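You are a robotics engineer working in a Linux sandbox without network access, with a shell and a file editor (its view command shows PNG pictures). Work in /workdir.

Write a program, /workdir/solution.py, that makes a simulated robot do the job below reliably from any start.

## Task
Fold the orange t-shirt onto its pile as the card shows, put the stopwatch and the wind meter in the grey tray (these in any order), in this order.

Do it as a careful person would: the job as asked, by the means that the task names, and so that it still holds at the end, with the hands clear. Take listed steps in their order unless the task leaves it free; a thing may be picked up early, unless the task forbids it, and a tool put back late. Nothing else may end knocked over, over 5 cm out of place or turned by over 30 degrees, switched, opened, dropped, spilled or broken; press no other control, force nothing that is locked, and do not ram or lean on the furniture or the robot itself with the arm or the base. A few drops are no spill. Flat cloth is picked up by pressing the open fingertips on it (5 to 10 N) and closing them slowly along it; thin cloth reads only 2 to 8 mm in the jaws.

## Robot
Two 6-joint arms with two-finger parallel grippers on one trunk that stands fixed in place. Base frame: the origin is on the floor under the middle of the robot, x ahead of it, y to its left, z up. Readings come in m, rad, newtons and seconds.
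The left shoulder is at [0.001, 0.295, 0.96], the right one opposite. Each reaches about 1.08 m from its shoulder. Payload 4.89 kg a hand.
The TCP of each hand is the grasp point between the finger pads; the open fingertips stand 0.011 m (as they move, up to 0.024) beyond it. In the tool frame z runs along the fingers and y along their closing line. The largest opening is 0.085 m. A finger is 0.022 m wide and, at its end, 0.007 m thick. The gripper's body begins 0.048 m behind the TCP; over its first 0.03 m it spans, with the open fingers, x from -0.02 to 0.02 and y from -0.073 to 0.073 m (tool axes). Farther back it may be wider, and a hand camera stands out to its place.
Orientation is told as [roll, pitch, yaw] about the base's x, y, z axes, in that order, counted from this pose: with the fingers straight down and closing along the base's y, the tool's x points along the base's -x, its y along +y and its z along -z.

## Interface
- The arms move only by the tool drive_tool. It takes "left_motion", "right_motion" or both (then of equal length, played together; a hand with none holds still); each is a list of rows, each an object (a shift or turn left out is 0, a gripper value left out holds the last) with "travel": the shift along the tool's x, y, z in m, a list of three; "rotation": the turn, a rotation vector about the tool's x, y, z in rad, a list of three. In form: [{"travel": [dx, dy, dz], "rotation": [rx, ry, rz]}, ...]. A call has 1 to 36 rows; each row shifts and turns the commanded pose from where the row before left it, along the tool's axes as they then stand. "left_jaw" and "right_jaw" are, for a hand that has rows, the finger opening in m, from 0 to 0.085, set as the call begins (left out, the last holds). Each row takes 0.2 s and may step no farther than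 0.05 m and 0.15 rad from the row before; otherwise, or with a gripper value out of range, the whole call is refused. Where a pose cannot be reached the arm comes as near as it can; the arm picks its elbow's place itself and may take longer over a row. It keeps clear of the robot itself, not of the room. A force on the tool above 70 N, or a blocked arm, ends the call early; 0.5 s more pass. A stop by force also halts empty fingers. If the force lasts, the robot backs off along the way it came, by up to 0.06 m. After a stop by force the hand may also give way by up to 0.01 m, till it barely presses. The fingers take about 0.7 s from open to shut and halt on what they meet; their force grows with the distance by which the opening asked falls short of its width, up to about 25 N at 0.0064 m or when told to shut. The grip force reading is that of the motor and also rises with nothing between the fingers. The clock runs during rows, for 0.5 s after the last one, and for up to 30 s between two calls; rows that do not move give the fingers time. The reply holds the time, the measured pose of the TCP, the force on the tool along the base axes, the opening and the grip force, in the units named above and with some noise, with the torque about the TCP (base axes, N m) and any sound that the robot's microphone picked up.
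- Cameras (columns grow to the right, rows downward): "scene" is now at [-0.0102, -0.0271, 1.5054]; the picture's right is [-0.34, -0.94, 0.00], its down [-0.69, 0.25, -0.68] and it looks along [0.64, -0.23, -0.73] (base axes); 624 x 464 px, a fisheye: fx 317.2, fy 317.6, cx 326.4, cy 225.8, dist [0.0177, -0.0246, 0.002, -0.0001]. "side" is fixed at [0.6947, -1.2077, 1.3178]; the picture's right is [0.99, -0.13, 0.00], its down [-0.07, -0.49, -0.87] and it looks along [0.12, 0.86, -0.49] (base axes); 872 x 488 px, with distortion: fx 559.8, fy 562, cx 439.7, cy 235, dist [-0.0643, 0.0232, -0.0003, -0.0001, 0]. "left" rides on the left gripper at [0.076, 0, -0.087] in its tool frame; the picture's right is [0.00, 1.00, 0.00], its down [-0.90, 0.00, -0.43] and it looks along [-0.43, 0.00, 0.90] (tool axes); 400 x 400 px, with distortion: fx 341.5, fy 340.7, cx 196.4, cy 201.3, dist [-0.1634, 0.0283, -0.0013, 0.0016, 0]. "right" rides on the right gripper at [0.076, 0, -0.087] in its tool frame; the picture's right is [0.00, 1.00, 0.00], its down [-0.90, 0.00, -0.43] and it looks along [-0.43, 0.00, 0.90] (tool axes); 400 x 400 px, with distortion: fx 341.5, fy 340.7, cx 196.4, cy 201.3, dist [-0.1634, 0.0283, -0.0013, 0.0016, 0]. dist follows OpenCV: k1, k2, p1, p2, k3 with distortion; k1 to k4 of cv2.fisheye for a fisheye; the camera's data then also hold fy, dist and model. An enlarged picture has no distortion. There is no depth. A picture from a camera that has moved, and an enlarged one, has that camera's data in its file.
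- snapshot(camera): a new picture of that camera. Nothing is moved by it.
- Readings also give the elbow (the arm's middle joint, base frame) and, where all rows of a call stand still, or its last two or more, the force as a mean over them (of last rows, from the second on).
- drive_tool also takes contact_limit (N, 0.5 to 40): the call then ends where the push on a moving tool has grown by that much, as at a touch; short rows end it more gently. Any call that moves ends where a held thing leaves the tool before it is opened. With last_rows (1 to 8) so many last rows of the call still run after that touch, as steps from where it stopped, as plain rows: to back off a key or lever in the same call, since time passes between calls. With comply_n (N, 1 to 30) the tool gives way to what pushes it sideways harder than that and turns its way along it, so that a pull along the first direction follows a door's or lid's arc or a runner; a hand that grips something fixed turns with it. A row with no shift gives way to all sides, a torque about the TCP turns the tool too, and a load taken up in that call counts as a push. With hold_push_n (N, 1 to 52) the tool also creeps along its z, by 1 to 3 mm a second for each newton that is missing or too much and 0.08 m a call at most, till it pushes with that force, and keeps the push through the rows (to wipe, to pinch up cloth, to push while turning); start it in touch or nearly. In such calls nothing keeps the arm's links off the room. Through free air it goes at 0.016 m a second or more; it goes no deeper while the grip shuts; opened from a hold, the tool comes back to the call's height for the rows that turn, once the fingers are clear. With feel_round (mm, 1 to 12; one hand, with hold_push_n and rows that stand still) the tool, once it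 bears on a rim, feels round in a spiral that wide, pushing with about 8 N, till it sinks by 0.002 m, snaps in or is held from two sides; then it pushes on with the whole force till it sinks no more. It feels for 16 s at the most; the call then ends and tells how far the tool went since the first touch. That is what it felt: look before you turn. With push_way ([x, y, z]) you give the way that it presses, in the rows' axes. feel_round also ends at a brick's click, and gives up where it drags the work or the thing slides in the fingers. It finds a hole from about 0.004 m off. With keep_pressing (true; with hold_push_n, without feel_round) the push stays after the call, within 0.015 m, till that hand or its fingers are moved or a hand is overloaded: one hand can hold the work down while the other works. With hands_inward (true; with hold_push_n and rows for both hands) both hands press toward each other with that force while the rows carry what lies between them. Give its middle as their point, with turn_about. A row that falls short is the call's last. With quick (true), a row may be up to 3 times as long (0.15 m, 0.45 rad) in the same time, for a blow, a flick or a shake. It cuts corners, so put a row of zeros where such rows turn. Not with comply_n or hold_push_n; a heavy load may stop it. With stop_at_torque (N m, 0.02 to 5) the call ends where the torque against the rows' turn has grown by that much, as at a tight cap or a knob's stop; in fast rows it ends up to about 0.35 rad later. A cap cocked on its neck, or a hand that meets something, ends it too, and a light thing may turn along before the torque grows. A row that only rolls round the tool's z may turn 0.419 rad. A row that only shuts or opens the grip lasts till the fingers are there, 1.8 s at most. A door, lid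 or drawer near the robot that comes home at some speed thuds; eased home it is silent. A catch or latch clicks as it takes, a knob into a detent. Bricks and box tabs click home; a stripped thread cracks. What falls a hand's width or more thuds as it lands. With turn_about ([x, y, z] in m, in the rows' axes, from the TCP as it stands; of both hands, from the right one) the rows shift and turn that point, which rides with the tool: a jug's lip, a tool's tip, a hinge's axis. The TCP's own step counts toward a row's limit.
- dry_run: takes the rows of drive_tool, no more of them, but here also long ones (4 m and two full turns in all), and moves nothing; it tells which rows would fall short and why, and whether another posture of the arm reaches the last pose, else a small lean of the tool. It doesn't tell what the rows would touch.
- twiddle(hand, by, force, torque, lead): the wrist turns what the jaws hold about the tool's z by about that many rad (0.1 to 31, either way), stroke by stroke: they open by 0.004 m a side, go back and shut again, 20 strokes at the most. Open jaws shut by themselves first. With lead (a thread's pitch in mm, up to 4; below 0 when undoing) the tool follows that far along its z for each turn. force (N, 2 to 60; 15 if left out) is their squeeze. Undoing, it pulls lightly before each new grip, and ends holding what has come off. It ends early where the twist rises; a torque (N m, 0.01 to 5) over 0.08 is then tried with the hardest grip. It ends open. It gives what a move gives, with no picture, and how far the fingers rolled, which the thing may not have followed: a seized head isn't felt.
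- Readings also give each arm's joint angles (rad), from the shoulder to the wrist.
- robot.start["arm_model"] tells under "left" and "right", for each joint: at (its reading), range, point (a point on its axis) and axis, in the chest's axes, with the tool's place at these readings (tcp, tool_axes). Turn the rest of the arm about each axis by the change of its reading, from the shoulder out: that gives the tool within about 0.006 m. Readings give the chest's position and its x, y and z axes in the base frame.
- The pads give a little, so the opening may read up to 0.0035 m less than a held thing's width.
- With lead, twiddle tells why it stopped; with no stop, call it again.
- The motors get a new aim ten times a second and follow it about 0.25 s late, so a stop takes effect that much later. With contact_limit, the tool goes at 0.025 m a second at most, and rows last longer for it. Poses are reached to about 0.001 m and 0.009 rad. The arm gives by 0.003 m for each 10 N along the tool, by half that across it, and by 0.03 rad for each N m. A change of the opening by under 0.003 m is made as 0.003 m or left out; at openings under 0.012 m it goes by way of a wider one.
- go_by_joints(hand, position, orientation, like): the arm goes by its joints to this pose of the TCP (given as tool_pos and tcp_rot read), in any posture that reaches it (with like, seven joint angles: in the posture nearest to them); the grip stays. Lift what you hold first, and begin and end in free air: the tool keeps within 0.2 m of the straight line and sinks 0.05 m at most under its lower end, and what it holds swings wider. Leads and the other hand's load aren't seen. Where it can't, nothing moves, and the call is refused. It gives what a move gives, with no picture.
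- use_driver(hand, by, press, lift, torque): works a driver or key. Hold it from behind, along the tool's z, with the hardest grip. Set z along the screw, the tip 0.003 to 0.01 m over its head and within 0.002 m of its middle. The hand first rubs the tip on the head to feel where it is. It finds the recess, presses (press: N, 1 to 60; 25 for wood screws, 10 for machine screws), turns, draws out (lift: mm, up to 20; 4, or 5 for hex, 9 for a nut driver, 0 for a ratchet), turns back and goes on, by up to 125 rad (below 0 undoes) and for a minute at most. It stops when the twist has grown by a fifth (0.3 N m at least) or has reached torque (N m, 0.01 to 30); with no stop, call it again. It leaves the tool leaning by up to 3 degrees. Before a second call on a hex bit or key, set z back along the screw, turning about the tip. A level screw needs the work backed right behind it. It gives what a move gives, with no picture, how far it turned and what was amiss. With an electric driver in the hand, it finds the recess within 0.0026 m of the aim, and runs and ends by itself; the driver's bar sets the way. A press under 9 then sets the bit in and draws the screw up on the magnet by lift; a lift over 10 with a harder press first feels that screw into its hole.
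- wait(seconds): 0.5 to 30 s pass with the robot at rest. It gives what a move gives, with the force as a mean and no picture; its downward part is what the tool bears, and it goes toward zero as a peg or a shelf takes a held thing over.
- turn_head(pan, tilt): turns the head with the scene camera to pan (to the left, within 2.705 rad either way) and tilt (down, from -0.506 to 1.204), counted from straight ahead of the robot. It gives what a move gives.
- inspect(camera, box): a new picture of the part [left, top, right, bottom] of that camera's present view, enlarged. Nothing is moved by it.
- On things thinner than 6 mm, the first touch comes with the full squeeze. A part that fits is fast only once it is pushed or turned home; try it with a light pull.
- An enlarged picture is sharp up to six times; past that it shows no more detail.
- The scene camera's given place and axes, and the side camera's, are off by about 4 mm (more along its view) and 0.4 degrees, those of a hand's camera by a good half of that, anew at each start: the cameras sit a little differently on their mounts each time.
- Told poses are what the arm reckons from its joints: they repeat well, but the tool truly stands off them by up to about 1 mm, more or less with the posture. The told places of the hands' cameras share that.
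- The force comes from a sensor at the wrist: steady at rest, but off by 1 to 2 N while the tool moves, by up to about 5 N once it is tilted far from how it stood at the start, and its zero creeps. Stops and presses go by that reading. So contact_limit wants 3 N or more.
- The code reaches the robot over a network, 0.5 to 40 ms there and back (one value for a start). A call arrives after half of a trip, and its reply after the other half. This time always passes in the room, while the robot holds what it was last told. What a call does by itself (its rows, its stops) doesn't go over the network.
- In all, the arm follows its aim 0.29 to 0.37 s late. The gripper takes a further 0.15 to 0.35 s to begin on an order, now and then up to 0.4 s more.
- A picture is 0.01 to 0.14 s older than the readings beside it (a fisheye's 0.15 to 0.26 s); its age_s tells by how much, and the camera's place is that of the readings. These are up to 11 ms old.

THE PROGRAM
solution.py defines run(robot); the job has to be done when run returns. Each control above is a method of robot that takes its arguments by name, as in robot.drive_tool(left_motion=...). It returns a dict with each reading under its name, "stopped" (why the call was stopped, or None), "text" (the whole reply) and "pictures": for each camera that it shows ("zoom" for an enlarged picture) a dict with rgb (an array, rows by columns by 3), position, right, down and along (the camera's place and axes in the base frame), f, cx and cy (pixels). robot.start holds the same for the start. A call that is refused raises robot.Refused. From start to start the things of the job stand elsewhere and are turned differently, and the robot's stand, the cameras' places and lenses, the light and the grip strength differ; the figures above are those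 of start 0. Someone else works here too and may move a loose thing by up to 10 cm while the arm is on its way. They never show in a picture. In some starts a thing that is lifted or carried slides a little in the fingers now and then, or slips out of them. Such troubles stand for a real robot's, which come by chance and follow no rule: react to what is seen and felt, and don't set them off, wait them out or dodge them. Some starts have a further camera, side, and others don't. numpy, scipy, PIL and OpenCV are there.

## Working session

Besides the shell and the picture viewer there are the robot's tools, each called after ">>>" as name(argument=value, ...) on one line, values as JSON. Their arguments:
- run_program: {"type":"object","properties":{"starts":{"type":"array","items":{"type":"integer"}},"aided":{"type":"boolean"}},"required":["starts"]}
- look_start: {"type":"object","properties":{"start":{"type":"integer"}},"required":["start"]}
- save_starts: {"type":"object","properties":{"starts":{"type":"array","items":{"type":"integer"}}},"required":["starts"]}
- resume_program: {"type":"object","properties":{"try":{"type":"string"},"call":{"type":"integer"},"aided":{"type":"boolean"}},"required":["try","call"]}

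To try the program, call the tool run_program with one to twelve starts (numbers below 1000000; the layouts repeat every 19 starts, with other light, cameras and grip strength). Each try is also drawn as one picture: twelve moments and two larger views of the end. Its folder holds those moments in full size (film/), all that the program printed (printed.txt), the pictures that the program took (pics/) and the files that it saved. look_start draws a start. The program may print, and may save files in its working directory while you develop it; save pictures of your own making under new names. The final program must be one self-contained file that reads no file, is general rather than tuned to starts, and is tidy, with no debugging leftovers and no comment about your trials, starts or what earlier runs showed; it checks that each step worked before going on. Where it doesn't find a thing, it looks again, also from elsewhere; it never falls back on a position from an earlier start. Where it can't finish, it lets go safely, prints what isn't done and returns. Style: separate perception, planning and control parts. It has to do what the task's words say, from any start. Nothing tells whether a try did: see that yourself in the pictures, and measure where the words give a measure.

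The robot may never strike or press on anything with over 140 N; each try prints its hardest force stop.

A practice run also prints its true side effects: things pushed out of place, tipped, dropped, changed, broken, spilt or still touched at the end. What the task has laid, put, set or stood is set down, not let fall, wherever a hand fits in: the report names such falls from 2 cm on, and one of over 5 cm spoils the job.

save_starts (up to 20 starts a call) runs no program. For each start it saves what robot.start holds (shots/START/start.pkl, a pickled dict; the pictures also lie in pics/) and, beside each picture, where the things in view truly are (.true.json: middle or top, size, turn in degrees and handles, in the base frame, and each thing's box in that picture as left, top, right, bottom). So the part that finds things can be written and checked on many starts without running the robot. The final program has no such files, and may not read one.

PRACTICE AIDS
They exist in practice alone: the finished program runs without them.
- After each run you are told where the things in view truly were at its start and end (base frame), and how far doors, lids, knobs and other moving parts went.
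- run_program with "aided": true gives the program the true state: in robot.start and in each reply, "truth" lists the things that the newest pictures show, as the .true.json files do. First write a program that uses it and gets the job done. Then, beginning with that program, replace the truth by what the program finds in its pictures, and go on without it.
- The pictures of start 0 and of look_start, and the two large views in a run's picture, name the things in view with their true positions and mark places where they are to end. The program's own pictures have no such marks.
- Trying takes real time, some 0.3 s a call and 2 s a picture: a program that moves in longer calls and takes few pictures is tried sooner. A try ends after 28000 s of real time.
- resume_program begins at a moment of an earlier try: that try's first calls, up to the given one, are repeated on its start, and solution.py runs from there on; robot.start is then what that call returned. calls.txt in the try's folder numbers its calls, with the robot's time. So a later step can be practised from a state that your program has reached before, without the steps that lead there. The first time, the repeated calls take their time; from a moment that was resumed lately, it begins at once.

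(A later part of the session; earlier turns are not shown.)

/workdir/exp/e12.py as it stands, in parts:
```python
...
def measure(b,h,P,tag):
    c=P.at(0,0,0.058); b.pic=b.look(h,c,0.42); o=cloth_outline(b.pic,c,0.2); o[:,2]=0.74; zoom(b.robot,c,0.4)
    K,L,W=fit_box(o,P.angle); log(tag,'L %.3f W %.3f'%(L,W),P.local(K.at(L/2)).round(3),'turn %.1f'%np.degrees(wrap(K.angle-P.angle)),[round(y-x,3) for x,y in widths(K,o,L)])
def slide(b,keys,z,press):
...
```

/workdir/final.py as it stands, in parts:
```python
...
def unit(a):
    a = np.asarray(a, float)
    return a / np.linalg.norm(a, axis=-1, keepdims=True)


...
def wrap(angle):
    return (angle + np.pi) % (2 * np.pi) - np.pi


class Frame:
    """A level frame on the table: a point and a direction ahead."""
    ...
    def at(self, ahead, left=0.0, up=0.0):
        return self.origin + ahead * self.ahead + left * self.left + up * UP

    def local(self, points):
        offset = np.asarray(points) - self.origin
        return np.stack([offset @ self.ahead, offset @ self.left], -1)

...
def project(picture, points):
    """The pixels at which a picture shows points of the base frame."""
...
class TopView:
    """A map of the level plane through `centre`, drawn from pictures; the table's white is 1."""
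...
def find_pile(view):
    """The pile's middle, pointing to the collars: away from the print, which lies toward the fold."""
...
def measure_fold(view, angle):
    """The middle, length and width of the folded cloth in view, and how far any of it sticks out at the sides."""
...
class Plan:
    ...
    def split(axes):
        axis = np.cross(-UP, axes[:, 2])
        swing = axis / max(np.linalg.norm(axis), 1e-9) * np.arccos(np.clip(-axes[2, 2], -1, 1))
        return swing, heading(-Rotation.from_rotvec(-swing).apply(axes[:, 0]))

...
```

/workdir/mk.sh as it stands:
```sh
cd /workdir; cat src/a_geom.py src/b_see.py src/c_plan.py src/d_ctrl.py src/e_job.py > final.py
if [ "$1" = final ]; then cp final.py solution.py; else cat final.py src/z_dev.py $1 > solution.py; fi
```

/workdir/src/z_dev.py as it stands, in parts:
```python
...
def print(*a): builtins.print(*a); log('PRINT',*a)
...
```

>>> run_program(starts=[310,311,312,313,314,315,316,317,318,319])

```text
start 310: the program ran to its end; ended at 471 s after 179 calls; force stops 0; side effects: none; picture: runs/042_start310/film.png
truly, at the start (base frame, m): orange t-shirt middle [0.869, -0.33, 0.742], its own corners (two of the hem, then the upper outer ends) [[0.609, -0.147, 0.742], [0.61, -0.512, 0.743], [0.996, -0.604, 0.743], [0.996, -0.055, 0.743]], the middle of its top edge [1.093, -0.33, 0.742], 100% lying open; stopwatch middle [0.822, -0.599, 0.749], turned -54.0 degrees; grey tray top [0.715, -0.002, 0.744], turned -88.0 degrees; wind meter middle [0.693, -0.597, 0.749], turned 92.0 degrees; open day tray middle [0.715, -0.002, 0.752], turned -88.0 degrees
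truly, at the end (base frame, m): orange t-shirt middle [0.947, 0.084, 0.794], its own corners (two of the hem, then the upper outer ends) [[1.005, 0.137, 0.794], [1.018, 0.075, 0.79], [0.987, 0.11, 0.786], [1.029, 0.035, 0.801]], the middle of its top edge [1.079, 0.08, 0.782], 28% lying open; stopwatch middle [0.719, -0.032, 0.753], turned 0.0 degrees; grey tray top [0.717, -0.003, 0.744], turned -88.0 degrees; wind meter middle [0.713, 0.027, 0.753], turned 92.0 degrees; spare receiver pack middle [0.19, -0.77, 0.74], turned 5.0 degrees
truly, parts that move: blue tool box lid turns from 0 (shut) to 100 (open) degrees: -0 at the start, -0 to -0 on the way, -0 at the end; blue tool box latch turns from 0 (shut) to 80 (open) degrees: -0 at the start, -0 to -0 on the way, -0 at the end

start 311: the program ran to its end; ended at 478 s after 180 calls; force stops 0; side effects: none; picture: runs/042_start311/film.png
truly, at the start (base frame, m): orange t-shirt middle [0.869, -0.28, 0.742], its own corners (two of the hem, then the upper outer ends) [[0.609, -0.097, 0.742], [0.61, -0.462, 0.743], [0.996, -0.554, 0.743], [0.996, -0.005, 0.743]], the middle of its top edge [1.093, -0.28, 0.742], 100% lying open; stopwatch middle [0.778, -0.527, 0.749], turned -76.0 degrees; grey tray top [0.729, 0.032, 0.744], turned -112.0 degrees; wind meter middle [0.825, -0.639, 0.749], turned -145.0 degrees; open day tray middle [0.729, 0.032, 0.752], turned -112.0 degrees; spare receiver pack middle [0.19, -0.72, 0.74], turned 5.0 degrees; spare servo pack middle [0.06, -0.72, 0.74], turned -6.0 degrees; leaflet middle [0.449, -1.08, 0.863], turned -90.0 degrees
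truly, at the end (base frame, m): orange t-shirt middle [0.951, 0.132, 0.795], its own corners (two of the hem, then the upper outer ends) [[1.049, 0.185, 0.786], [1.016, 0.116, 0.793], [1.012, 0.202, 0.806], [1.004, 0.081, 0.791]], the middle of its top edge [1.079, 0.146, 0.776], 26% lying open; stopwatch middle [0.721, 0.005, 0.753], turned -21.0 degrees; grey tray top [0.731, 0.032, 0.744], turned -112.0 degrees; wind meter middle [0.743, 0.058, 0.753], turned -112.0 degrees; spare receiver pack middle [0.19, -0.72, 0.74], turned 5.0 degrees
truly, parts that move: blue tool box lid turns from 0 (shut) to 100 (open) degrees: -0 at the start, -0 to -0 on the way, -0 at the end; blue tool box latch turns from 0 (shut) to 80 (open) degrees: -0 at the start, -0 to -0 on the way, -0 at the end

start 312: the program ran to its end; ended at 733 s after 273 calls; force stops 0; side effects: none; picture: runs/042_start312/film.png
truly, at the start (base frame, m): orange t-shirt middle [0.706, 0.523, 0.742], its own corners (two of the hem, then the upper outer ends) [[0.394, 0.468, 0.742], [0.652, 0.21, 0.743], [0.99, 0.418, 0.743], [0.602, 0.806, 0.743]], the middle of its top edge [0.865, 0.681, 0.742], 100% lying open; stopwatch middle [0.801, 0.263, 0.749], turned -46.0 degrees; grey tray top [0.351, 0.669, 0.744], turned -49.0 degrees; wind meter middle [0.847, 0.154, 0.749], turned 101.0 degrees; open day tray middle [0.351, 0.669, 0.752], turned -49.0 degrees; spare receiver pack middle [0.537, -0.269, 0.74], turned 50.0 degrees
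truly, at the end (base frame, m): orange t-shirt middle [0.486, 0.876, 0.792], its own corners (two of the hem, then the upper outer ends) [[0.53, 0.973, 0.786], [0.593, 0.91, 0.786], [0.5, 0.962, 0.802], [0.558, 0.889, 0.791]], the middle of its top edge [0.572, 0.965, 0.782], 28% lying open; stopwatch middle [0.335, 0.693, 0.753], turned 43.0 degrees; grey tray top [0.352, 0.671, 0.744], turned -49.0 degrees; wind meter middle [0.37, 0.65, 0.753], turned 131.0 degrees
truly, parts that move: blue tool box lid turns from 0 (shut) to 100 (open) degrees: -0 at the start, -0 to -0 on the way, -0 at the end

start 313: the program ran to its end; ended at 486 s after 180 calls; force stops 0; side effects: none; picture: runs/042_start313/film.png
truly, at the start (base frame, m): orange t-shirt middle [0.869, -0.23, 0.742], its own corners (two of the hem, then the upper outer ends) [[0.609, -0.047, 0.742], [0.609, -0.412, 0.743], [0.996, -0.504, 0.743], [0.996, 0.045, 0.743]], the middle of its top edge [1.093, -0.23, 0.742], 100% lying open; stopwatch middle [0.87, -0.603, 0.749], turned -178.0 degrees; grey tray top [0.737, 0.119, 0.744], turned -91.0 degrees; wind meter middle [0.699, -0.548, 0.749], turned -177.0 degrees; open day tray middle [0.737, 0.119, 0.752], turned -91.0 degrees
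truly, at the end (base frame, m): orange t-shirt middle [0.952, 0.191, 0.794], its own corners (two of the hem, then the upper outer ends) [[1.053, 0.242, 0.785], [1.018, 0.16, 0.788], [1.004, 0.259, 0.807], [1.02, 0.162, 0.789]], the middle of its top edge [1.077, 0.198, 0.779], 27% lying open; stopwatch middle [0.737, 0.092, 0.753], turned -180.0 degrees; grey tray top [0.738, 0.12, 0.744], turned -91.0 degrees; wind meter middle [0.74, 0.148, 0.753], turned -91.0 degrees; spare receiver pack middle [0.19, -0.67, 0.74], turned 5.0 degrees
truly, parts that move: blue tool box lid turns from 0 (shut) to 100 (open) degrees: -0 at the start, -0 to -0 on the way, -0 at the end; blue tool box latch turns from 0 (shut) to 80 (open) degrees: -0 at the start, -0 to -0 on the way, -0 at the end

start 314: the program ran to its end; ended at 531 s after 201 calls; force stops 0; side effects: none; picture: runs/042_start314/film.png
truly, at the start (base frame, m): orange t-shirt middle [0.869, -0.28, 0.742], its own corners (two of the hem, then the upper outer ends) [[0.609, -0.097, 0.742], [0.61, -0.462, 0.743], [0.996, -0.554, 0.743], [0.996, -0.005, 0.743]], the middle of its top edge [1.093, -0.28, 0.742], 100% lying open; stopwatch middle [0.796, -0.565, 0.749], turned -108.0 degrees; grey tray top [0.733, 0.056, 0.744], turned -102.0 degrees; wind meter middle [0.689, -0.679, 0.749], turned -102.0 degrees; open day tray middle [0.733, 0.056, 0.752], turned -102.0 degrees; spare receiver pack middle [0.19, -0.72, 0.74], turned 5.0 degrees
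truly, at the end (base frame, m): orange t-shirt middle [0.948, 0.131, 0.795], its own corners (two of the hem, then the upper outer ends) [[1.017, 0.163, 0.785], [1.026, 0.098, 0.792], [0.999, 0.204, 0.803], [1.015, 0.133, 0.784]], the middle of its top edge [1.079, 0.132, 0.78], 27% lying open; stopwatch middle [0.73, 0.03, 0.753], turned -175.0 degrees; grey tray top [0.734, 0.058, 0.744], turned -102.0 degrees; wind meter middle [0.738, 0.087, 0.753], turned -101.0 degrees; spare receiver pack middle [0.19, -0.72, 0.74], turned 5.0 degrees
truly, parts that move: blue tool box lid turns from 0 (shut) to 100 (open) degrees: -0 at the start, -0 to -0 on the way, -0 at the end

start 315: the program ran to its end; ended at 650 s after 240 calls; force stops 0; side effects: none; picture: runs/042_start315/film.png
truly, at the start (base frame, m): orange t-shirt middle [0.706, 0.523, 0.742], its own corners (two of the hem, then the upper outer ends) [[0.394, 0.468, 0.742], [0.652, 0.21, 0.743], [0.99, 0.418, 0.743], [0.602, 0.806, 0.743]], the middle of its top edge [0.865, 0.681, 0.742], 100% lying open; stopwatch middle [0.982, 0.229, 0.749], turned 21.0 degrees; grey tray top [0.347, 0.62, 0.744], turned -45.0 degrees; wind meter middle [0.889, 0.19, 0.749], turned -137.0 degrees; spare servo pack middle [0.445, -0.361, 0.74], turned 39.0 degrees; spare receiver pack middle [0.537, -0.269, 0.74], turned 50.0 degrees; open day tray middle [0.347, 0.62, 0.752], turned -45.0 degrees
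truly, at the end (base frame, m): orange t-shirt middle [0.488, 0.879, 0.794], its own corners (two of the hem, then the upper outer ends) [[0.538, 0.972, 0.787], [0.586, 0.92, 0.788], [0.5, 0.961, 0.804], [0.566, 0.89, 0.796]], the middle of its top edge [0.556, 0.97, 0.781], 26% lying open; stopwatch middle [0.327, 0.642, 0.753], turned 45.0 degrees; grey tray top [0.346, 0.623, 0.744], turned -45.0 degrees; wind meter middle [0.365, 0.602, 0.753], turned 135.0 degrees
truly, parts that move: blue tool box lid turns from 0 (shut) to 100 (open) degrees: -0 at the start, -0 to -0 on the way, -0 at the end

start 316: the program ran to its end; ended at 522 s after 196 calls; force stops 0; side effects: none; picture: runs/042_start316/film.png
truly, at the start (base frame, m): orange t-shirt middle [0.869, -0.23, 0.742], its own corners (two of the hem, then the upper outer ends) [[0.609, -0.048, 0.742], [0.609, -0.412, 0.743], [0.996, -0.504, 0.743], [0.996, 0.044, 0.743]], the middle of its top edge [1.093, -0.23, 0.742], 100% lying open; stopwatch middle [0.749, -0.494, 0.749], turned -73.0 degrees; grey tray top [0.703, 0.083, 0.744], turned -87.0 degrees; wind meter middle [0.784, -0.641, 0.749], turned -107.0 degrees; open day tray middle [0.703, 0.083, 0.752], turned -87.0 degrees
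truly, at the end (base frame, m): orange t-shirt middle [0.956, 0.187, 0.794], its own corners (two of the hem, then the upper outer ends) [[1.046, 0.246, 0.787], [1.052, 0.176, 0.791], [1.006, 0.253, 0.807], [1.019, 0.145, 0.805]], the middle of its top edge [1.076, 0.195, 0.778], 26% lying open; stopwatch middle [0.707, 0.054, 0.753], turned 9.0 degrees; grey tray top [0.704, 0.083, 0.744], turned -87.0 degrees; wind meter middle [0.705, 0.113, 0.753], turned -87.0 degrees; spare receiver pack middle [0.19, -0.67, 0.74], turned 5.0 degrees
truly, parts that move: blue tool box lid turns from 0 (shut) to 100 (open) degrees: -0 at the start, -0 to -0 on the way, -0 at the end

start 317: the program ran to its end; ended at 679 s after 246 calls; force stops 0; side effects: none; picture: runs/042_start317/film.png
truly, at the start (base frame, m): orange t-shirt middle [0.742, 0.487, 0.742], its own corners (two of the hem, then the upper outer ends) [[0.429, 0.433, 0.742], [0.687, 0.175, 0.743], [1.026, 0.383, 0.743], [0.637, 0.771, 0.743]], the middle of its top edge [0.9, 0.646, 0.742], 100% lying open; stopwatch middle [0.875, 0.29, 0.749], turned -65.0 degrees; grey tray top [0.398, 0.585, 0.744], turned -43.0 degrees; wind meter middle [0.992, 0.259, 0.749], turned 40.0 degrees; open day tray middle [0.398, 0.585, 0.752], turned -43.0 degrees; folded orange t-shirt middle [0.525, 0.846, 0.771], turned -44.0 degrees; folded orange t-shirt middle [0.528, 0.856, 0.75], turned -46.0 degrees
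truly, at the end (base frame, m): orange t-shirt middle [0.529, 0.834, 0.791], its own corners (two of the hem, then the upper outer ends) [[0.583, 0.912, 0.786], [0.655, 0.851, 0.779], [0.544, 0.92, 0.796], [0.593, 0.85, 0.787]], the middle of its top edge [0.616, 0.928, 0.775], 28% lying open; stopwatch middle [0.375, 0.608, 0.753], turned -128.0 degrees; grey tray top [0.397, 0.586, 0.744], turned -43.0 degrees; wind meter middle [0.416, 0.565, 0.753], turned -43.0 degrees
truly, parts that move: blue tool box lid turns from 0 (shut) to 100 (open) degrees: -0 at the start, -0 to -0 on the way, -0 at the end

start 318: the program ran to its end; ended at 483 s after 179 calls; force stops 0; side effects: none; picture: runs/042_start318/film.png
truly, at the start (base frame, m): orange t-shirt middle [0.869, -0.23, 0.742], its own corners (two of the hem, then the upper outer ends) [[0.609, -0.047, 0.742], [0.609, -0.412, 0.743], [0.996, -0.504, 0.743], [0.996, 0.045, 0.743]], the middle of its top edge [1.093, -0.23, 0.742], 100% lying open; stopwatch middle [0.761, -0.473, 0.749], turned -109.0 degrees; grey tray top [0.709, 0.106, 0.744], turned -79.0 degrees; wind meter middle [0.9, -0.539, 0.749], turned 96.0 degrees; open day tray middle [0.709, 0.106, 0.752], turned -79.0 degrees
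truly, at the end (base frame, m): orange t-shirt middle [0.95, 0.186, 0.794], its own corners (two of the hem, then the upper outer ends) [[1.038, 0.232, 0.787], [1.03, 0.156, 0.79], [1.006, 0.25, 0.804], [1.003, 0.152, 0.799]], the middle of its top edge [1.081, 0.191, 0.778], 26% lying open; stopwatch middle [0.716, 0.079, 0.753], turned -169.0 degrees; grey tray top [0.711, 0.107, 0.744], turned -79.0 degrees; wind meter middle [0.706, 0.135, 0.753], turned 101.0 degrees; spare receiver pack middle [0.19, -0.67, 0.74], turned 5.0 degrees
truly, parts that move: blue tool box lid turns from 0 (shut) to 100 (open) degrees: -0 at the start, -0 to -0 on the way, -0 at the end

start 319: the program ran to its end; ended at 481 s after 179 calls; force stops 0; side effects: none; picture: runs/042_start319/film.png
truly, at the start (base frame, m): orange t-shirt middle [0.869, -0.23, 0.742], its own corners (two of the hem, then the upper outer ends) [[0.609, -0.047, 0.742], [0.609, -0.412, 0.743], [0.996, -0.504, 0.743], [0.996, 0.045, 0.743]], the middle of its top edge [1.093, -0.23, 0.742], 100% lying open; stopwatch middle [0.834, -0.461, 0.749], turned -56.0 degrees; grey tray top [0.74, 0.121, 0.744], turned -95.0 degrees; wind meter middle [0.698, -0.619, 0.749], turned -129.0 degrees; open day tray middle [0.74, 0.121, 0.752], turned -95.0 degrees; folded orange t-shirt middle [0.97, 0.178, 0.771], turned -89.0 degrees; folded orange t-shirt middle [0.978, 0.182, 0.75], turned -91.0 degrees
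truly, at the end (base frame, m): orange t-shirt middle [0.958, 0.183, 0.794], its own corners (two of the hem, then the upper outer ends) [[1.055, 0.245, 0.786], [1.032, 0.169, 0.794], [1.02, 0.247, 0.808], [1.015, 0.188, 0.792]], the middle of its top edge [1.081, 0.191, 0.776], 27% lying open; stopwatch middle [0.741, 0.092, 0.753], turned -3.0 degrees; grey tray top [0.744, 0.123, 0.744], turned -95.0 degrees; wind meter middle [0.745, 0.153, 0.753], turned -95.0 degrees; spare receiver pack middle [0.19, -0.67, 0.74], turned 5.0 degrees
truly, parts that move: blue tool box lid turns from 0 (shut) to 100 (open) degrees: -0 at the start, -0 to -0 on the way, -0 at the end
```

```bash
cd /workdir; for r in runs/042_*; do echo "$r: $(cat $r/printed.txt | head -5) pics $(ls $r/pics/*.png | wc -l)"; done; ls runs/042_start310 runs/042_start310/pics | head -90; cat /tmp/r3.py; cat runs/042_start310/pics/$(ls runs/042_start310/pics | grep json | tail -1)
```

```text
runs/042_start310:  pics 41
runs/042_start311:  pics 41
runs/042_start312:  pics 61
runs/042_start313:  pics 41
runs/042_start314:  pics 46
runs/042_start315:  pics 53
runs/042_start316:  pics 46
runs/042_start317:  pics 55
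runs/042_start318:  pics 41
runs/042_start319:  pics 41
runs/042_start310:
calls.txt
film
film.png
pics
printed.txt
solution.py

runs/042_start310/pics:
000_left.json
000_left.png
000_right.json
000_right.png
000_scene.json
000_scene.png
000_side.json
000_side.png
005_scene.json
005_scene.png
007_scene.json
007_scene.png
009_scene.json
009_scene.png
012_right.json
012_right.png
014_right.json
014_right.png
017_right.json
017_right.png
021_left.json
021_left.png
024_left.json
024_left.png
032_left.json
032_left.png
035_left.json
035_left.png
038_right.json
038_right.png
041_right.json
041_right.png
044_left.json
044_left.png
060_left.json
060_left.png
063_right.json
063_right.png
082_right.json
082_right.png
085_left.json
085_left.png
093_left.json
093_left.png
096_left.json
096_left.png
108_left.json
108_left.png
116_left.json
116_left.png
118_left.json
118_left.png
132_left.json
132_left.png
135_left.json
135_left.png
164_left.json
164_left.png
166_right.json
166_right.png
169_right.json
169_right.png
171_right.json
171_right.png
178_right.json
178_right.png
186_right.json
186_right.png
188_right.json
188_right.png
190_right.json
190_right.png
193_right.json
193_right.png
199_right.json
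199_right.png
207_right.json
207_right.png
209_right.json
209_right.png
211_right.json
import os,sys; os.chdir('/workdir'); exec(open('reg.py').read())
ims=[]
for run in sys.argv[1:]:
    pics,cs=cases(run)
    for c in ([c for c in cs if c['line'].startswith('FOLD')][-1],[c for c in cs if c['line'].startswith('FOUND pile')][-1]):
        v=view(c,PILE,0.017); f=find(PILE,v); s=np.arange(-0.16,0.16,0.0008); X,Y=np.meshgrid(-s,-s,indexing='ij'); P=f.at(X[...,None],Y[...,None])
        im=cv2.remap(c['pic']['rgb'],*[a.astype('f4') for a in project(c['pic'],P)],cv2.INTER_CUBIC)[...,::-1].copy()
        cv2.rectangle(im,(200-125,200-156),(200+125,200+156),(255,0,0),1); cv2.putText(im,run[-3:],(5,20),0,0.6,(0,160,0),2); ims.append(im)
while len(ims)%4: ims.append(ims[0]*0)
cv2.imwrite('/tmp/s.png',np.vstack([np.hstack(ims[i:i+4]) for i in range(0,len(ims),4)]))
{"position": [0.7212, -0.0372, 1.057], "right": [-0.9616, -0.2745, -0.0031], "down": [-0.2703, 0.9445, 0.1866], "along": [-0.0483, 0.1802, -0.9825], "f": 341.5, "cx": 196.4, "cy": 201.3, "fy": 340.7, "dist": [-0.1634, 0.0283, -0.0013, 0.0016, 0], "model": "radial", "age_s": 0.084}
```

```bash
cd /workdir && export OMP_NUM_THREADS=1 && cat > /tmp/v.py <<'E'
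import os,sys,glob,json; os.chdir('/workdir'); exec(open('final.py').read())
def load(f):
    p=json.load(open(f[:-4]+'.json')); p['rgb']=cv2.imread(f)[...,::-1].copy(); p['position']=np.array(p['position']); p['arms']=[]; return p
def pile_pics(run):
    out=[]
    for f in sorted(glob.glob(run+'/pics/*_left.png')+glob.glob(run+'/pics/*_right.png')):
        p=load(f); a=np.array(p['along']); h=p['position'][2]-0.781
        if not 0.37<h<0.53 or a[2]>-0.5: continue
        d=unit(a+0.165*-np.array(p['down'])); c=p['position']+d*h/-d[2]
        for raised in (0,):
            v=TopView([c[0],c[1],0.781],0.25,0.0015,[p]); fr=find_pile(v)
            if fr: out.append((f,p,fr))
    return out
def rect(p,f,z):
    s=np.arange(-0.16,0.16,0.0008); X,Y=np.meshgrid(-s,-s,indexing='ij'); P=Frame([*f.origin[:2],z],f.angle).at(X[...,None],Y[...,None])
    return cv2.remap(p['rgb'],*[a.astype('f4') for a in project(p,P)],cv2.INTER_CUBIC)[...,::-1].copy()
ims=[]
for run in sys.argv[1:]:
    L=pile_pics(run); f0,p0,fr0=L[0]; f,p,fr=L[-1]
    v=TopView([*fr.origin[:2],0.798],0.22,0.0015,[p]); fr=find_pile(v); m=measure_fold(v,fr.angle)
    print(run[-3:],os.path.basename(f0),os.path.basename(f),'len %.0f wid %.0f excess %.0f'%tuple(1000*np.array(m[1:])),'from home',(1000*fr0.local(fr.origin)).round(),'turn %.1f'%np.degrees(wrap(fr.angle-fr0.angle)))
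    im=rect(p,fr,0.798); cv2.rectangle(im,(200-125,200-156),(200+125,200+156),(255,0,0),1); cv2.putText(im,run[-3:],(5,20),0,0.6,(0,160,0),2); ims.append(im)
ref=rect(p0,fr0,0.781); cv2.rectangle(ref,(200-125,200-156),(200+125,200+156),(255,0,0),1); cv2.putText(ref,'pile before',(5,20),0,0.6,(0,160,0),2); ims.append(ref)
while len(ims)%4: ims.append(ims[0]*0)
cv2.imwrite('/tmp/s.png',np.vstack([np.hstack(ims[i:i+4]) for i in range(0,len(ims),4)]))
E
python3 /tmp/v.py runs/042_*
```

```text
310 021_left.png 164_left.png len 243 wid 197 excess 9 from home [-7.  2.] turn 4.0
311 020_left.png 165_left.png len 243 wid 193 excess 3 from home [-11.   1.] turn 2.8
312 022_left.png 251_left.png len 250 wid 209 excess 10 from home [1. 2.] turn 0.0
313 020_left.png 163_left.png len 243 wid 194 excess 8 from home [-5.  9.] turn 5.8
314 020_left.png 172_left.png len 247 wid 191 excess 7 from home [-12.   4.] turn 2.5
315 000_left.png 231_left.png len 240 wid 199 excess 14 from home [-186. -398.] turn -170.6
316 020_left.png 164_left.png len 234 wid 193 excess 11 from home [-8.  3.] turn 4.5
317 022_left.png 239_left.png len 246 wid 208 excess 9 from home [-1. -1.] turn -1.0
318 020_left.png 163_left.png len 245 wid 195 excess 3 from home [-7. 12.] turn 0.6
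319 020_left.png 162_left.png len 239 wid 194 excess 7 from home [-9.  8.] turn 2.4
```

View /tmp/s.png

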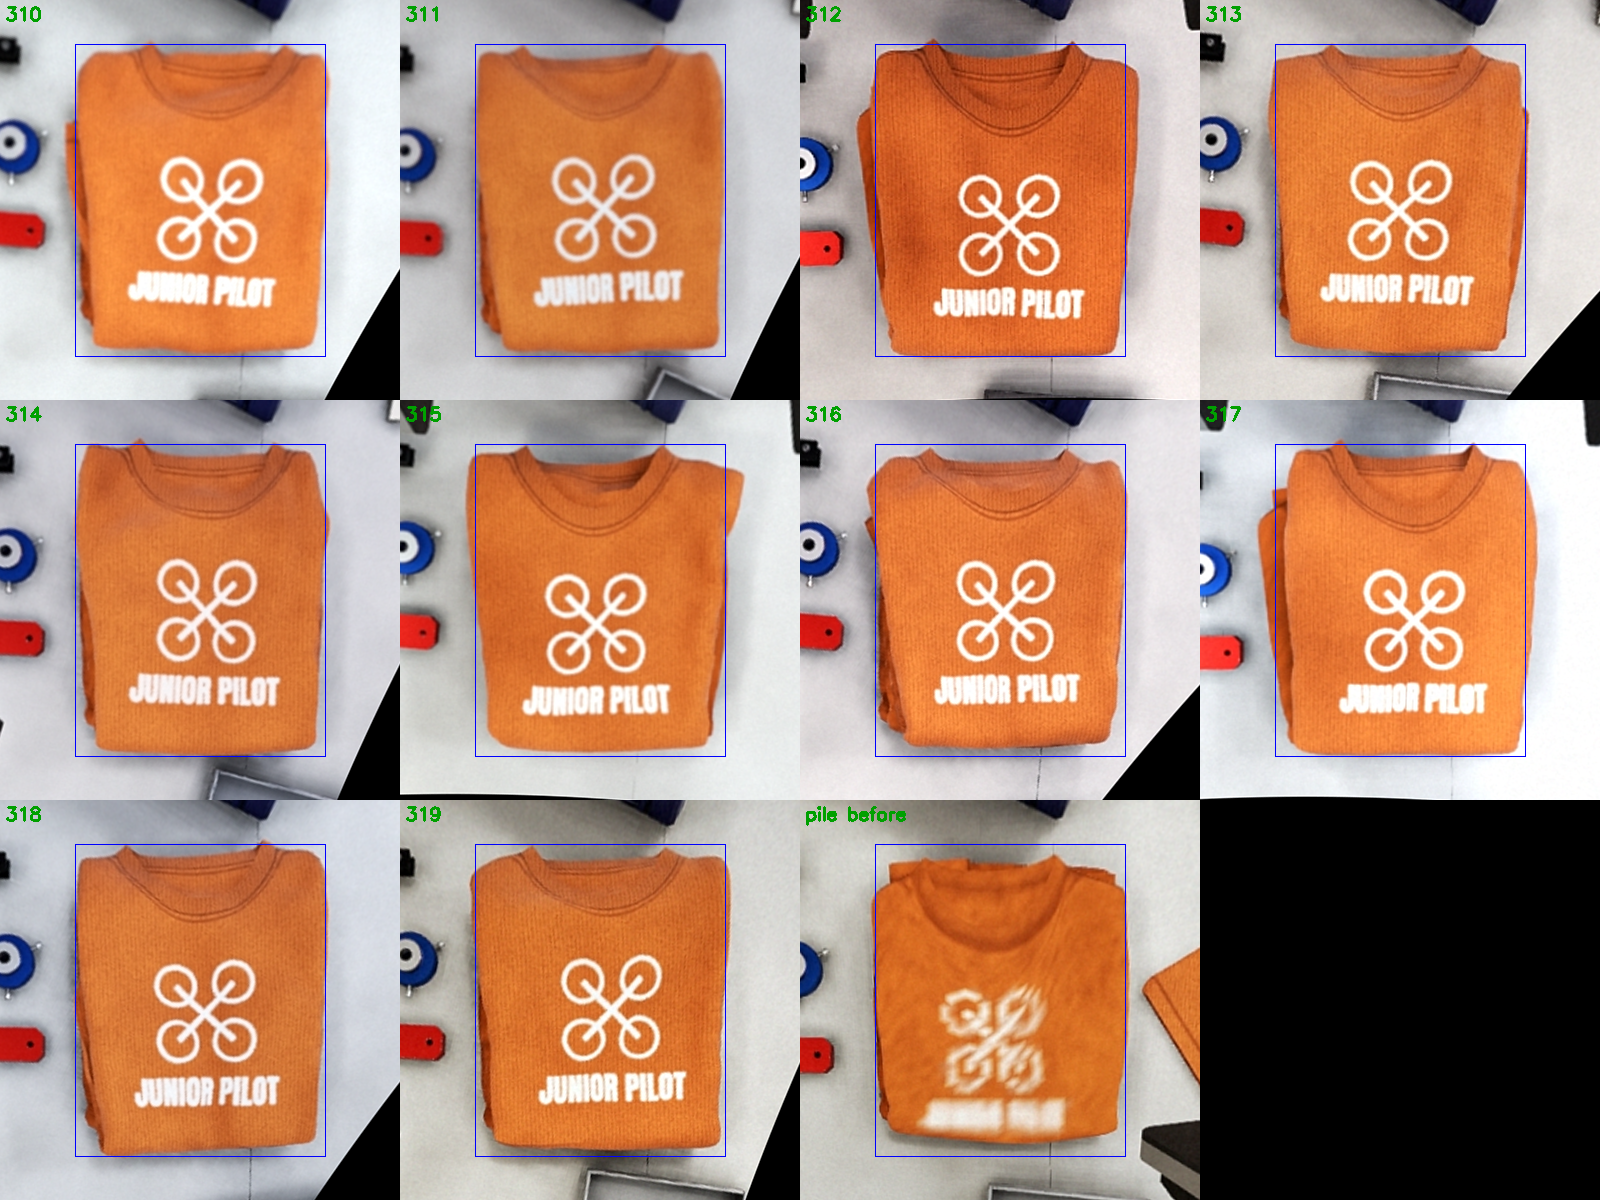

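```bash
cd /workdir && export OMP_NUM_THREADS=1 && cat > /tmp/v2.py <<'E'
import sys; a=sys.argv[1:]; src=open('/tmp/v.py').read().split('ims=[]')[0]; exec(src)
rows=[]
for run in a:
    L=[x for x in pile_pics(run) if not x[0].split('/')[-1].startswith('000')]
    print(run,[os.path.basename(x[0])[:3] for x in L])
    n=[int(os.path.basename(x[0])[:3]) for x in L]
    k=int(np.argmax(np.diff(n[2:])))+2
    ims=[]
    for (f,p,fr),z,ref in ((L[k],0.781,L[k][2]),(L[k+1],0.781,L[k][2]),(L[k+1],0.798,L[k][2]),(L[-1],0.798,L[-1][2])):
        im=rect(p,ref,z); cv2.rectangle(im,(200-125,200-156),(200+125,200+156),(255,0,0),1); cv2.putText(im,run[-3:]+' '+os.path.basename(f)[:3]+' z%.3f'%z,(5,20),0,0.6,(0,160,0),2); ims.append(im)
    rows.append(np.hstack(ims))
cv2.imwrite('/tmp/s.png',np.vstack(rows))
E
python3 /tmp/v2.py runs/042_start312 runs/042_start315 runs/042_start317
```

```text
runs/042_start312 ['022', '127', '135', '137', '155', '162', '169', '176', '182', '189', '196', '198', '204', '223', '251']
runs/042_start315 ['022', '128', '136', '138', '157', '164', '171', '178', '185', '203', '231']
runs/042_start317 ['022', '043', '129', '137', '139', '155', '163', '170', '179', '186', '192', '211', '239']
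```

View /tmp/s.png

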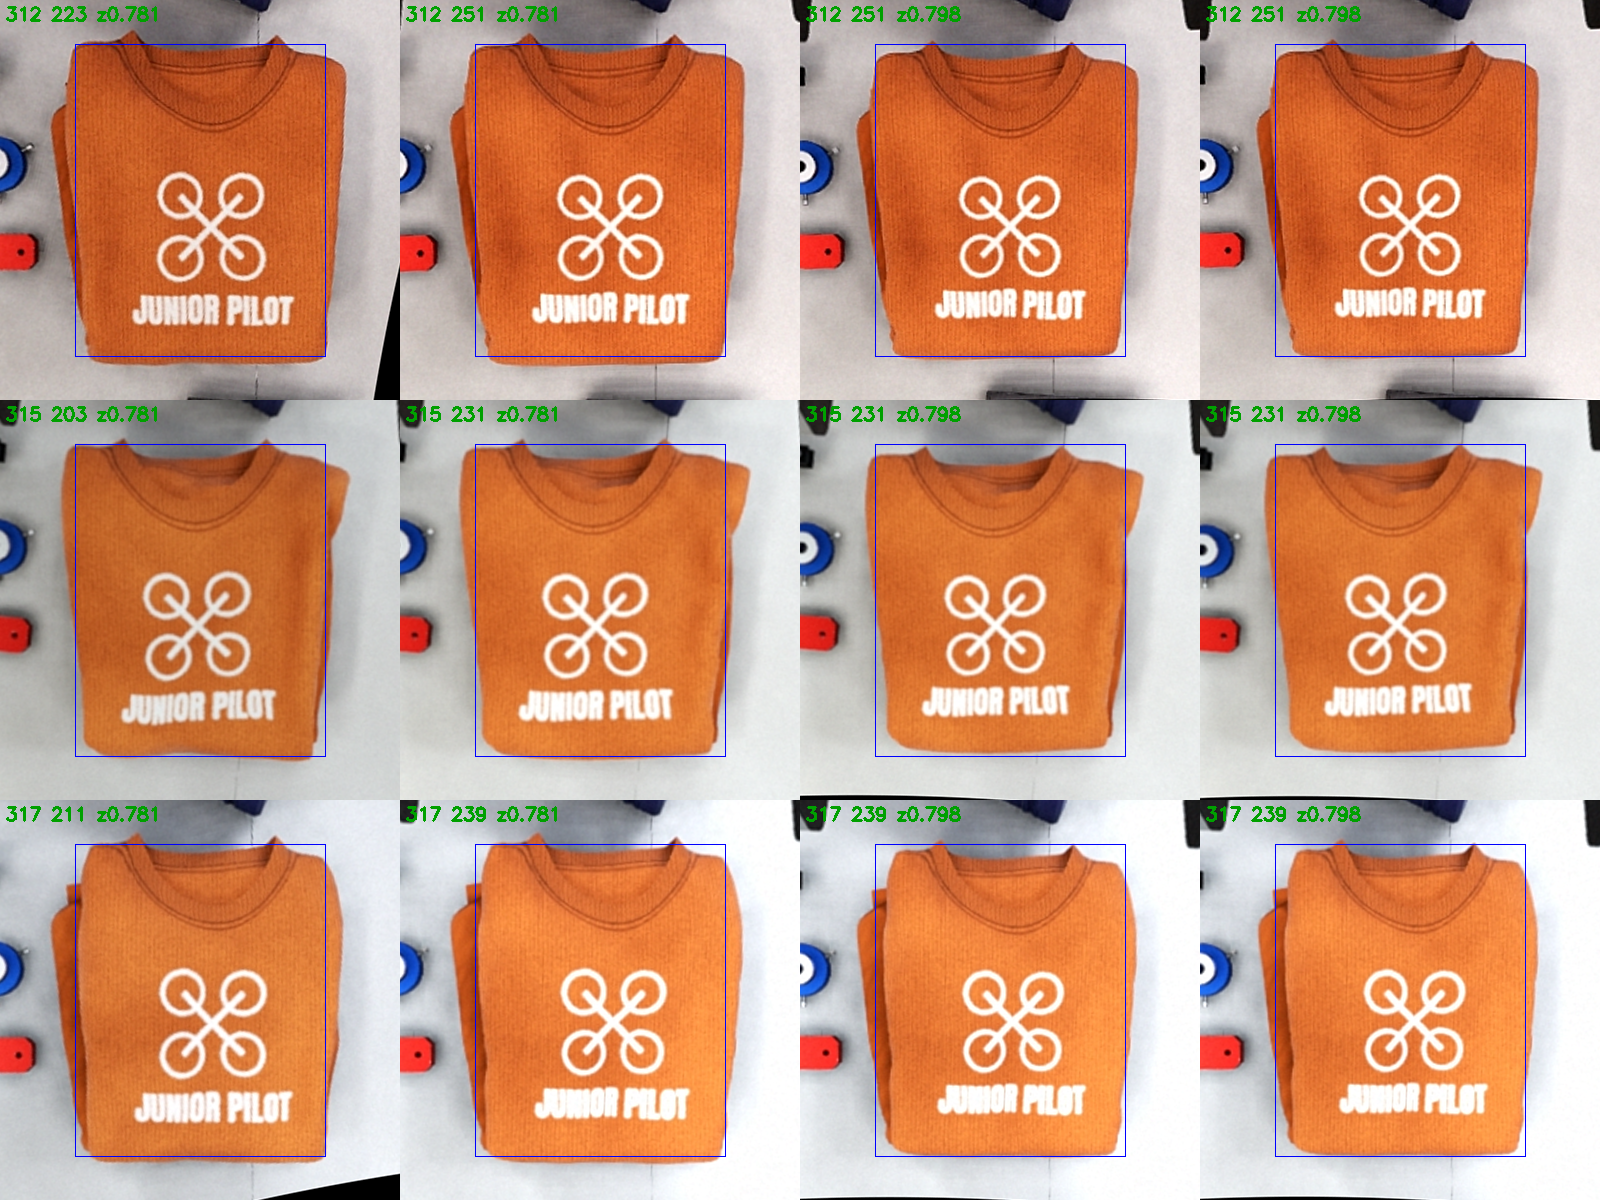

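```bash
cd /workdir && export OMP_NUM_THREADS=1 && cat > /tmp/v2.py <<'E'
import sys; a=sys.argv[1:]; src=open('/tmp/v.py').read().split('ims=[]')[0]; exec(src)
rows=[]
for run in a:
    L=[x for x in pile_pics(run) if not x[0].split('/')[-1].startswith('000')]
    n=[int(os.path.basename(x[0])[:3]) for x in L]
    k=[i for i in range(1,len(n)-1) if n[i]-n[i-1]<=3 and n[i+1]-n[i]>=11 and n[i]>60][0]
    ims=[]
    for (f,p,fr),z,ref in ((L[k-2],0.781,L[k-2][2]),(L[k],0.781,L[k][2]),(L[k+1],0.781,L[k][2]),(L[k+1],0.798,L[k][2])):
        im=rect(p,ref,z); cv2.rectangle(im,(200-125,200-156),(200+125,200+156),(255,0,0),1); cv2.putText(im,run[-3:]+' '+os.path.basename(f)[:3]+' z%.3f'%z,(5,20),0,0.6,(0,160,0),2); ims.append(im)
    rows.append(np.hstack(ims))
cv2.imwrite('/tmp/s.png',np.vstack(rows))
E
python3 /tmp/v2.py runs/042_start312 runs/042_start315 runs/042_start317
```

```text
(no output)
```

View /tmp/s.png

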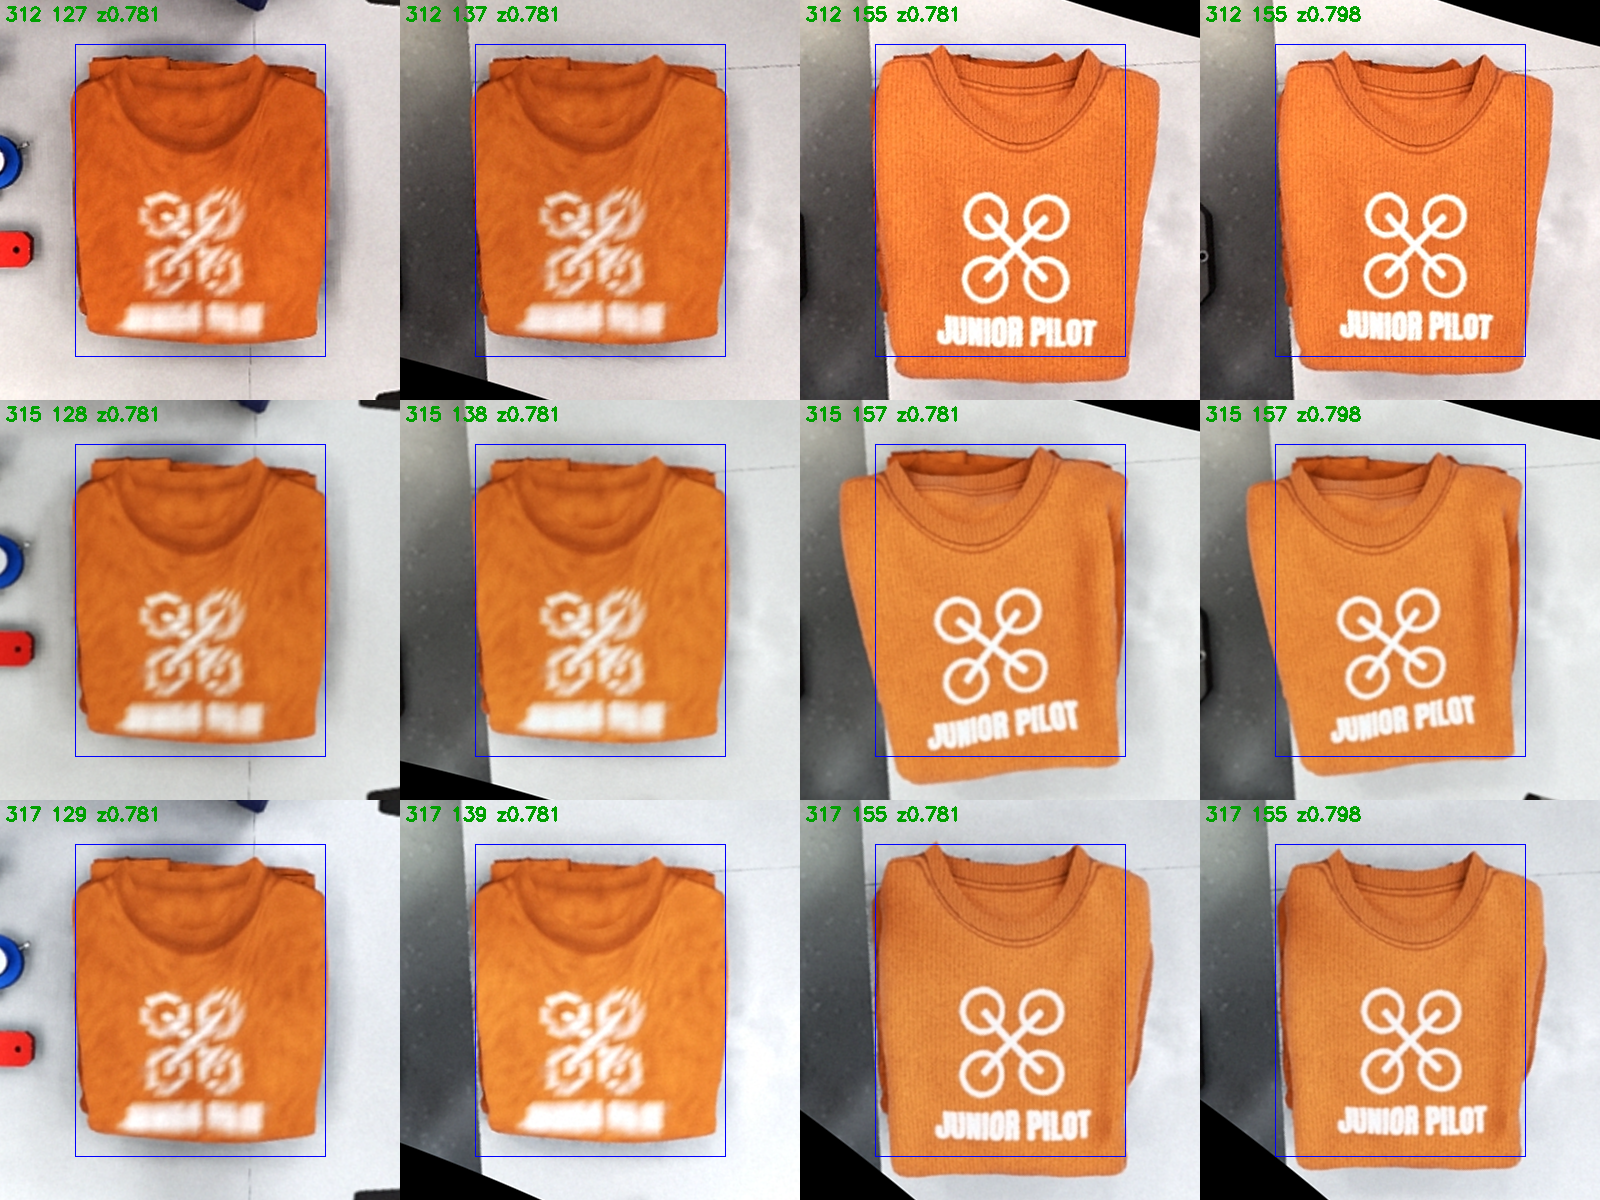

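```bash
cd /workdir && export OMP_NUM_THREADS=1 && cat src/z_dev.py | head -90; for r in runs/03[4-9]_* runs/040_*; do n=${r##*start}; m=$((n%19)); if [ $m = 8 -o $m = 11 -o $m = 13 ]; then echo -n "$r "; fi; done; echo; grep -n "FOLD\|FOUND pile" runs/040_start165/log.txt | cut -c1-250
```

```text
import builtins, time, sys, traceback, pickle
_log=open('log.txt','w'); _t0=time.time(); _n=[0]; _J=[]; _T={}; _U=[]; _P=[]
def log(*a): builtins.print(*a,file=_log,flush=True)
def print(*a): builtins.print(*a); log('PRINT',*a)
def fu(F):
    if F is None: return None
    if not _U: return [*F.origin[:2].round(3).tolist(),round(np.degrees(F.angle))]
    return [*_U[0].local(F.origin).round(3).tolist(),round(np.degrees(wrap(F.angle-_U[0].angle)))]
def _truth(r):
    N={'folded orange t-shirt':PILE,'open day tray':TRAY,'stopwatch':STOPWATCH,'wind meter':WIND_METER}; _T.clear()
    for t in r.get('truth') or []:
        if 'centre' not in t: continue
        if t['name'] in N:
            n=N[t['name']]
            if n==PILE and t['centre'][2]<0.76: n='low'
            _T[n]=Frame(t['centre'],np.radians(t['yaw']+90))
        elif t['name']=='orange t-shirt': _T['cloth']=t
def _wrap():
    g=globals(); d=Hands.drive
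    def drive(s,rows,jaws,**o):
        r=d(s,rows,jaws,**o); l=s.readings; f=sys._getframe(1); names=[]
        while f and len(names)<3:
            if f.f_code.co_name not in('follow','drive','w'): names.append(f.f_code.co_name)
            f=f.f_back
        log('<'.join(names[:2]),'t=%.1f r=%.0f'%(l['time_s'],time.time()-_t0),*['|%s %s F%s op %.4f g %.0f'%(h[0],np.round(l[h+'_tool_pos'],3).tolist(),l[h+'_force'],l[h+'_opening'],l[h+'_grasp_force']) for h in rows],[(k,str(v)[:130]) for k,v in l.items() if 'short' in k or 'sound' in k or (k=='stopped' and v)] or '')
        return r
    Hands.drive=drive
    def after(obj,name,fn):
        o=obj[name] if isinstance(obj,dict) else getattr(obj,name)
        def w(*a,**k):
            t=time.process_time(); r=o(*a,**k)
            try: fn(r,a,time.process_time()-t)
            except Exception: log(traceback.format_exc())
            return r
        if isinstance(obj,dict): obj[name]=w
        else: setattr(obj,name,w)
    def save(v,tag,mark=None):
        _n[0]+=1; im=(v.rgb*220).clip(0,255).astype('u1')[...,::-1].copy()
        if mark is not None:
            F,L,W=mark; i,j=v.cells(np.array([F.at(a*L/2,b*W/2) for a,b in((-1,-1),(-1,1),(1,1),(1,0),(1.3,0),(1,0),(1,-1))])); cv2.polylines(im,[np.stack([j,i],-1).astype('i4')],True,(255,0,0),1)
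        cv2.imwrite('m_%02d_%s.png'%(_n[0],tag.replace(' ','')),im)
    def found(r,a,t):
        n,v=a
        if n==SHIRT and r and not _U: _U.append(r.moved(-0.854))
        e=''
        if r and n in _T:
            T=_T[n]; q=r.facing(T.angle,{TRAY:np.pi/2,WIND_METER:np.pi}.get(n,2*np.pi)); e='err %s %.0f'%((1000*(q.origin-T.origin)[:2]).round(),np.degrees(wrap(q.angle-T.angle)))
            if n==PILE: e+=' top %s low %s'%(fu(T),fu(_T.get('low')))
        log('FOUND',n,fu(r),e,'m_%02d'%(_n[0]+1)); save(v,n,r and (r,*SIZES[n][:2]))
        if n==PILE: cloth()
    def cloth():
        if 'cloth' in _T and PILE in _T and _T['cloth']['top_z']>0.79:
            t=_T['cloth']; P=_T[PILE]; log('TRUE  top %.3f'%(t['top_z']-0.781),(1000*P.local(t['centre'])).round(),[[*(1000*P.local(c)).round().astype(int).tolist(),round(1000*(c[2]-0.781))] for c in t['own_corners']+[t['neck']]])
    def measured(r,a,t):
        if r is None: log('FOLD None'); save(a[0],'fold'); return
        log('FOLD ',fu(r[0]),'L %.3f W %.3f out %.3f'%r[1:],'m_%02d'%(_n[0]+1)); save(a[0],'fold',r[:3]); cloth()
    after(g,'find',found); after(g,'measure_fold',measured)
    after(g,'glimpse',lambda r,a,t:log('GLIMPSE',a[0],r if r is None else fu(Frame(r,0))[:2],'cpu %.1f'%t))
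    def inhand(r,a,t): log('INHAND %.4f'%r,'true %.4f'%a[2].local(_T[a[1]].origin)[0] if a[1] in _T else '','m_%02d'%(_n[0]+1)); save(a[0],'hand',(a[2],*SIZES[a[1]][:2]))
    after(g,'place_in_hand',inhand)
    def gone(r,a,t):
        v,T=a; ins=0.07-np.abs(T.local(v.points)).max(-1); b=(np.abs(ins-0.009)<0.003)&v.seen
        log('GONE',r,'cells',b.sum(),np.percentile(v.rgb[b].max(-1),[10,40,60,90]).round(2) if b.any() else '','true %.3f'%distance(T.origin,_T[TRAY].origin) if TRAY in _T else '','m_%02d'%(_n[0]+1)); save(v,'gone',(T,.14,.14))
    after(g,'tray_has_gone',gone)
    for n in('plan_patting','plan_pressing','plan_carry','plan_halving','plan_sides_in'):
        after(g,n,lambda p,a,t,n=n:log('plan',n,'cost %.2f slack %.3f'%(p.cost,p.slack),p.flips,p.first,'cpu %.1f'%t))
    after(g,'choose_layout',lambda L,a,t:log('LAYOUT',fu(L.strip),L.side,L.hem_hand,fu(L.pile),L.edges,'cpu %.0f'%t))
    def spot(r,a,t):
        log('SPOT ',fu(r)); v=copy.copy(a[0]); v.rgb=v.rgb*np.where(a[1][...,None],[0.7,1,0.7],np.where(a[2][...,None],[0.7,0.7,1],1)); save(v,'map',r and (r,2*a[4],2*a[4]))
    after(g,'free_spot',spot)
    after(g,'plan_push',lambda p,a,t:log('PUSH  wall %.1f off %.3f to'%a[2:4],fu(a[4][-1]),'slack %.3f'%p.slack))
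    after(Hands,'touch_table',lambda r,a,t:log('TABLE %.4f'%a[0].table))
    after(Eyes,'calibrate',lambda r,a,t:log('MOUNT',a[1],(1000*a[0].mounts[a[1]]).round(1)))
    after(Eyes,'snapshot',lambda r,a,t:_P.append(r))
_wrap()
class _R:
    def __init__(s,r): s.r=r
    def __getattr__(s,n): return getattr(s.r,n)
    def snapshot(s,camera):
        r=s.r.snapshot(camera=camera); _truth(r); return r
_run=run
def run(robot):
    try: _run(_R(robot))
    except Exception: log(traceback.format_exc()); builtins.print('CRASH')
    pickle.dump(_P,open('pics.pkl','wb')); log('END')
runs/034_start103 runs/034_start106 runs/034_start108 runs/035_start122 runs/035_start125 runs/035_start127 runs/035_start141 runs/035_start46 runs/036_start122 runs/036_start125 runs/036_start127 runs/036_start144 runs/036_start146 runs/036_start160 runs/036_start163 runs/036_start165 runs/037_start163 runs/038_start127 runs/038_start146 runs/038_start163 runs/038_start179 runs/038_start184 runs/038_start201 runs/039_start127 runs/039_start146 runs/039_start163 runs/039_start184 runs/039_start201 runs/040_start127 runs/040_start146 runs/040_start163 runs/040_start184 runs/040_start201 grep: runs/040_start165/log.txt: No such file or directory
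```

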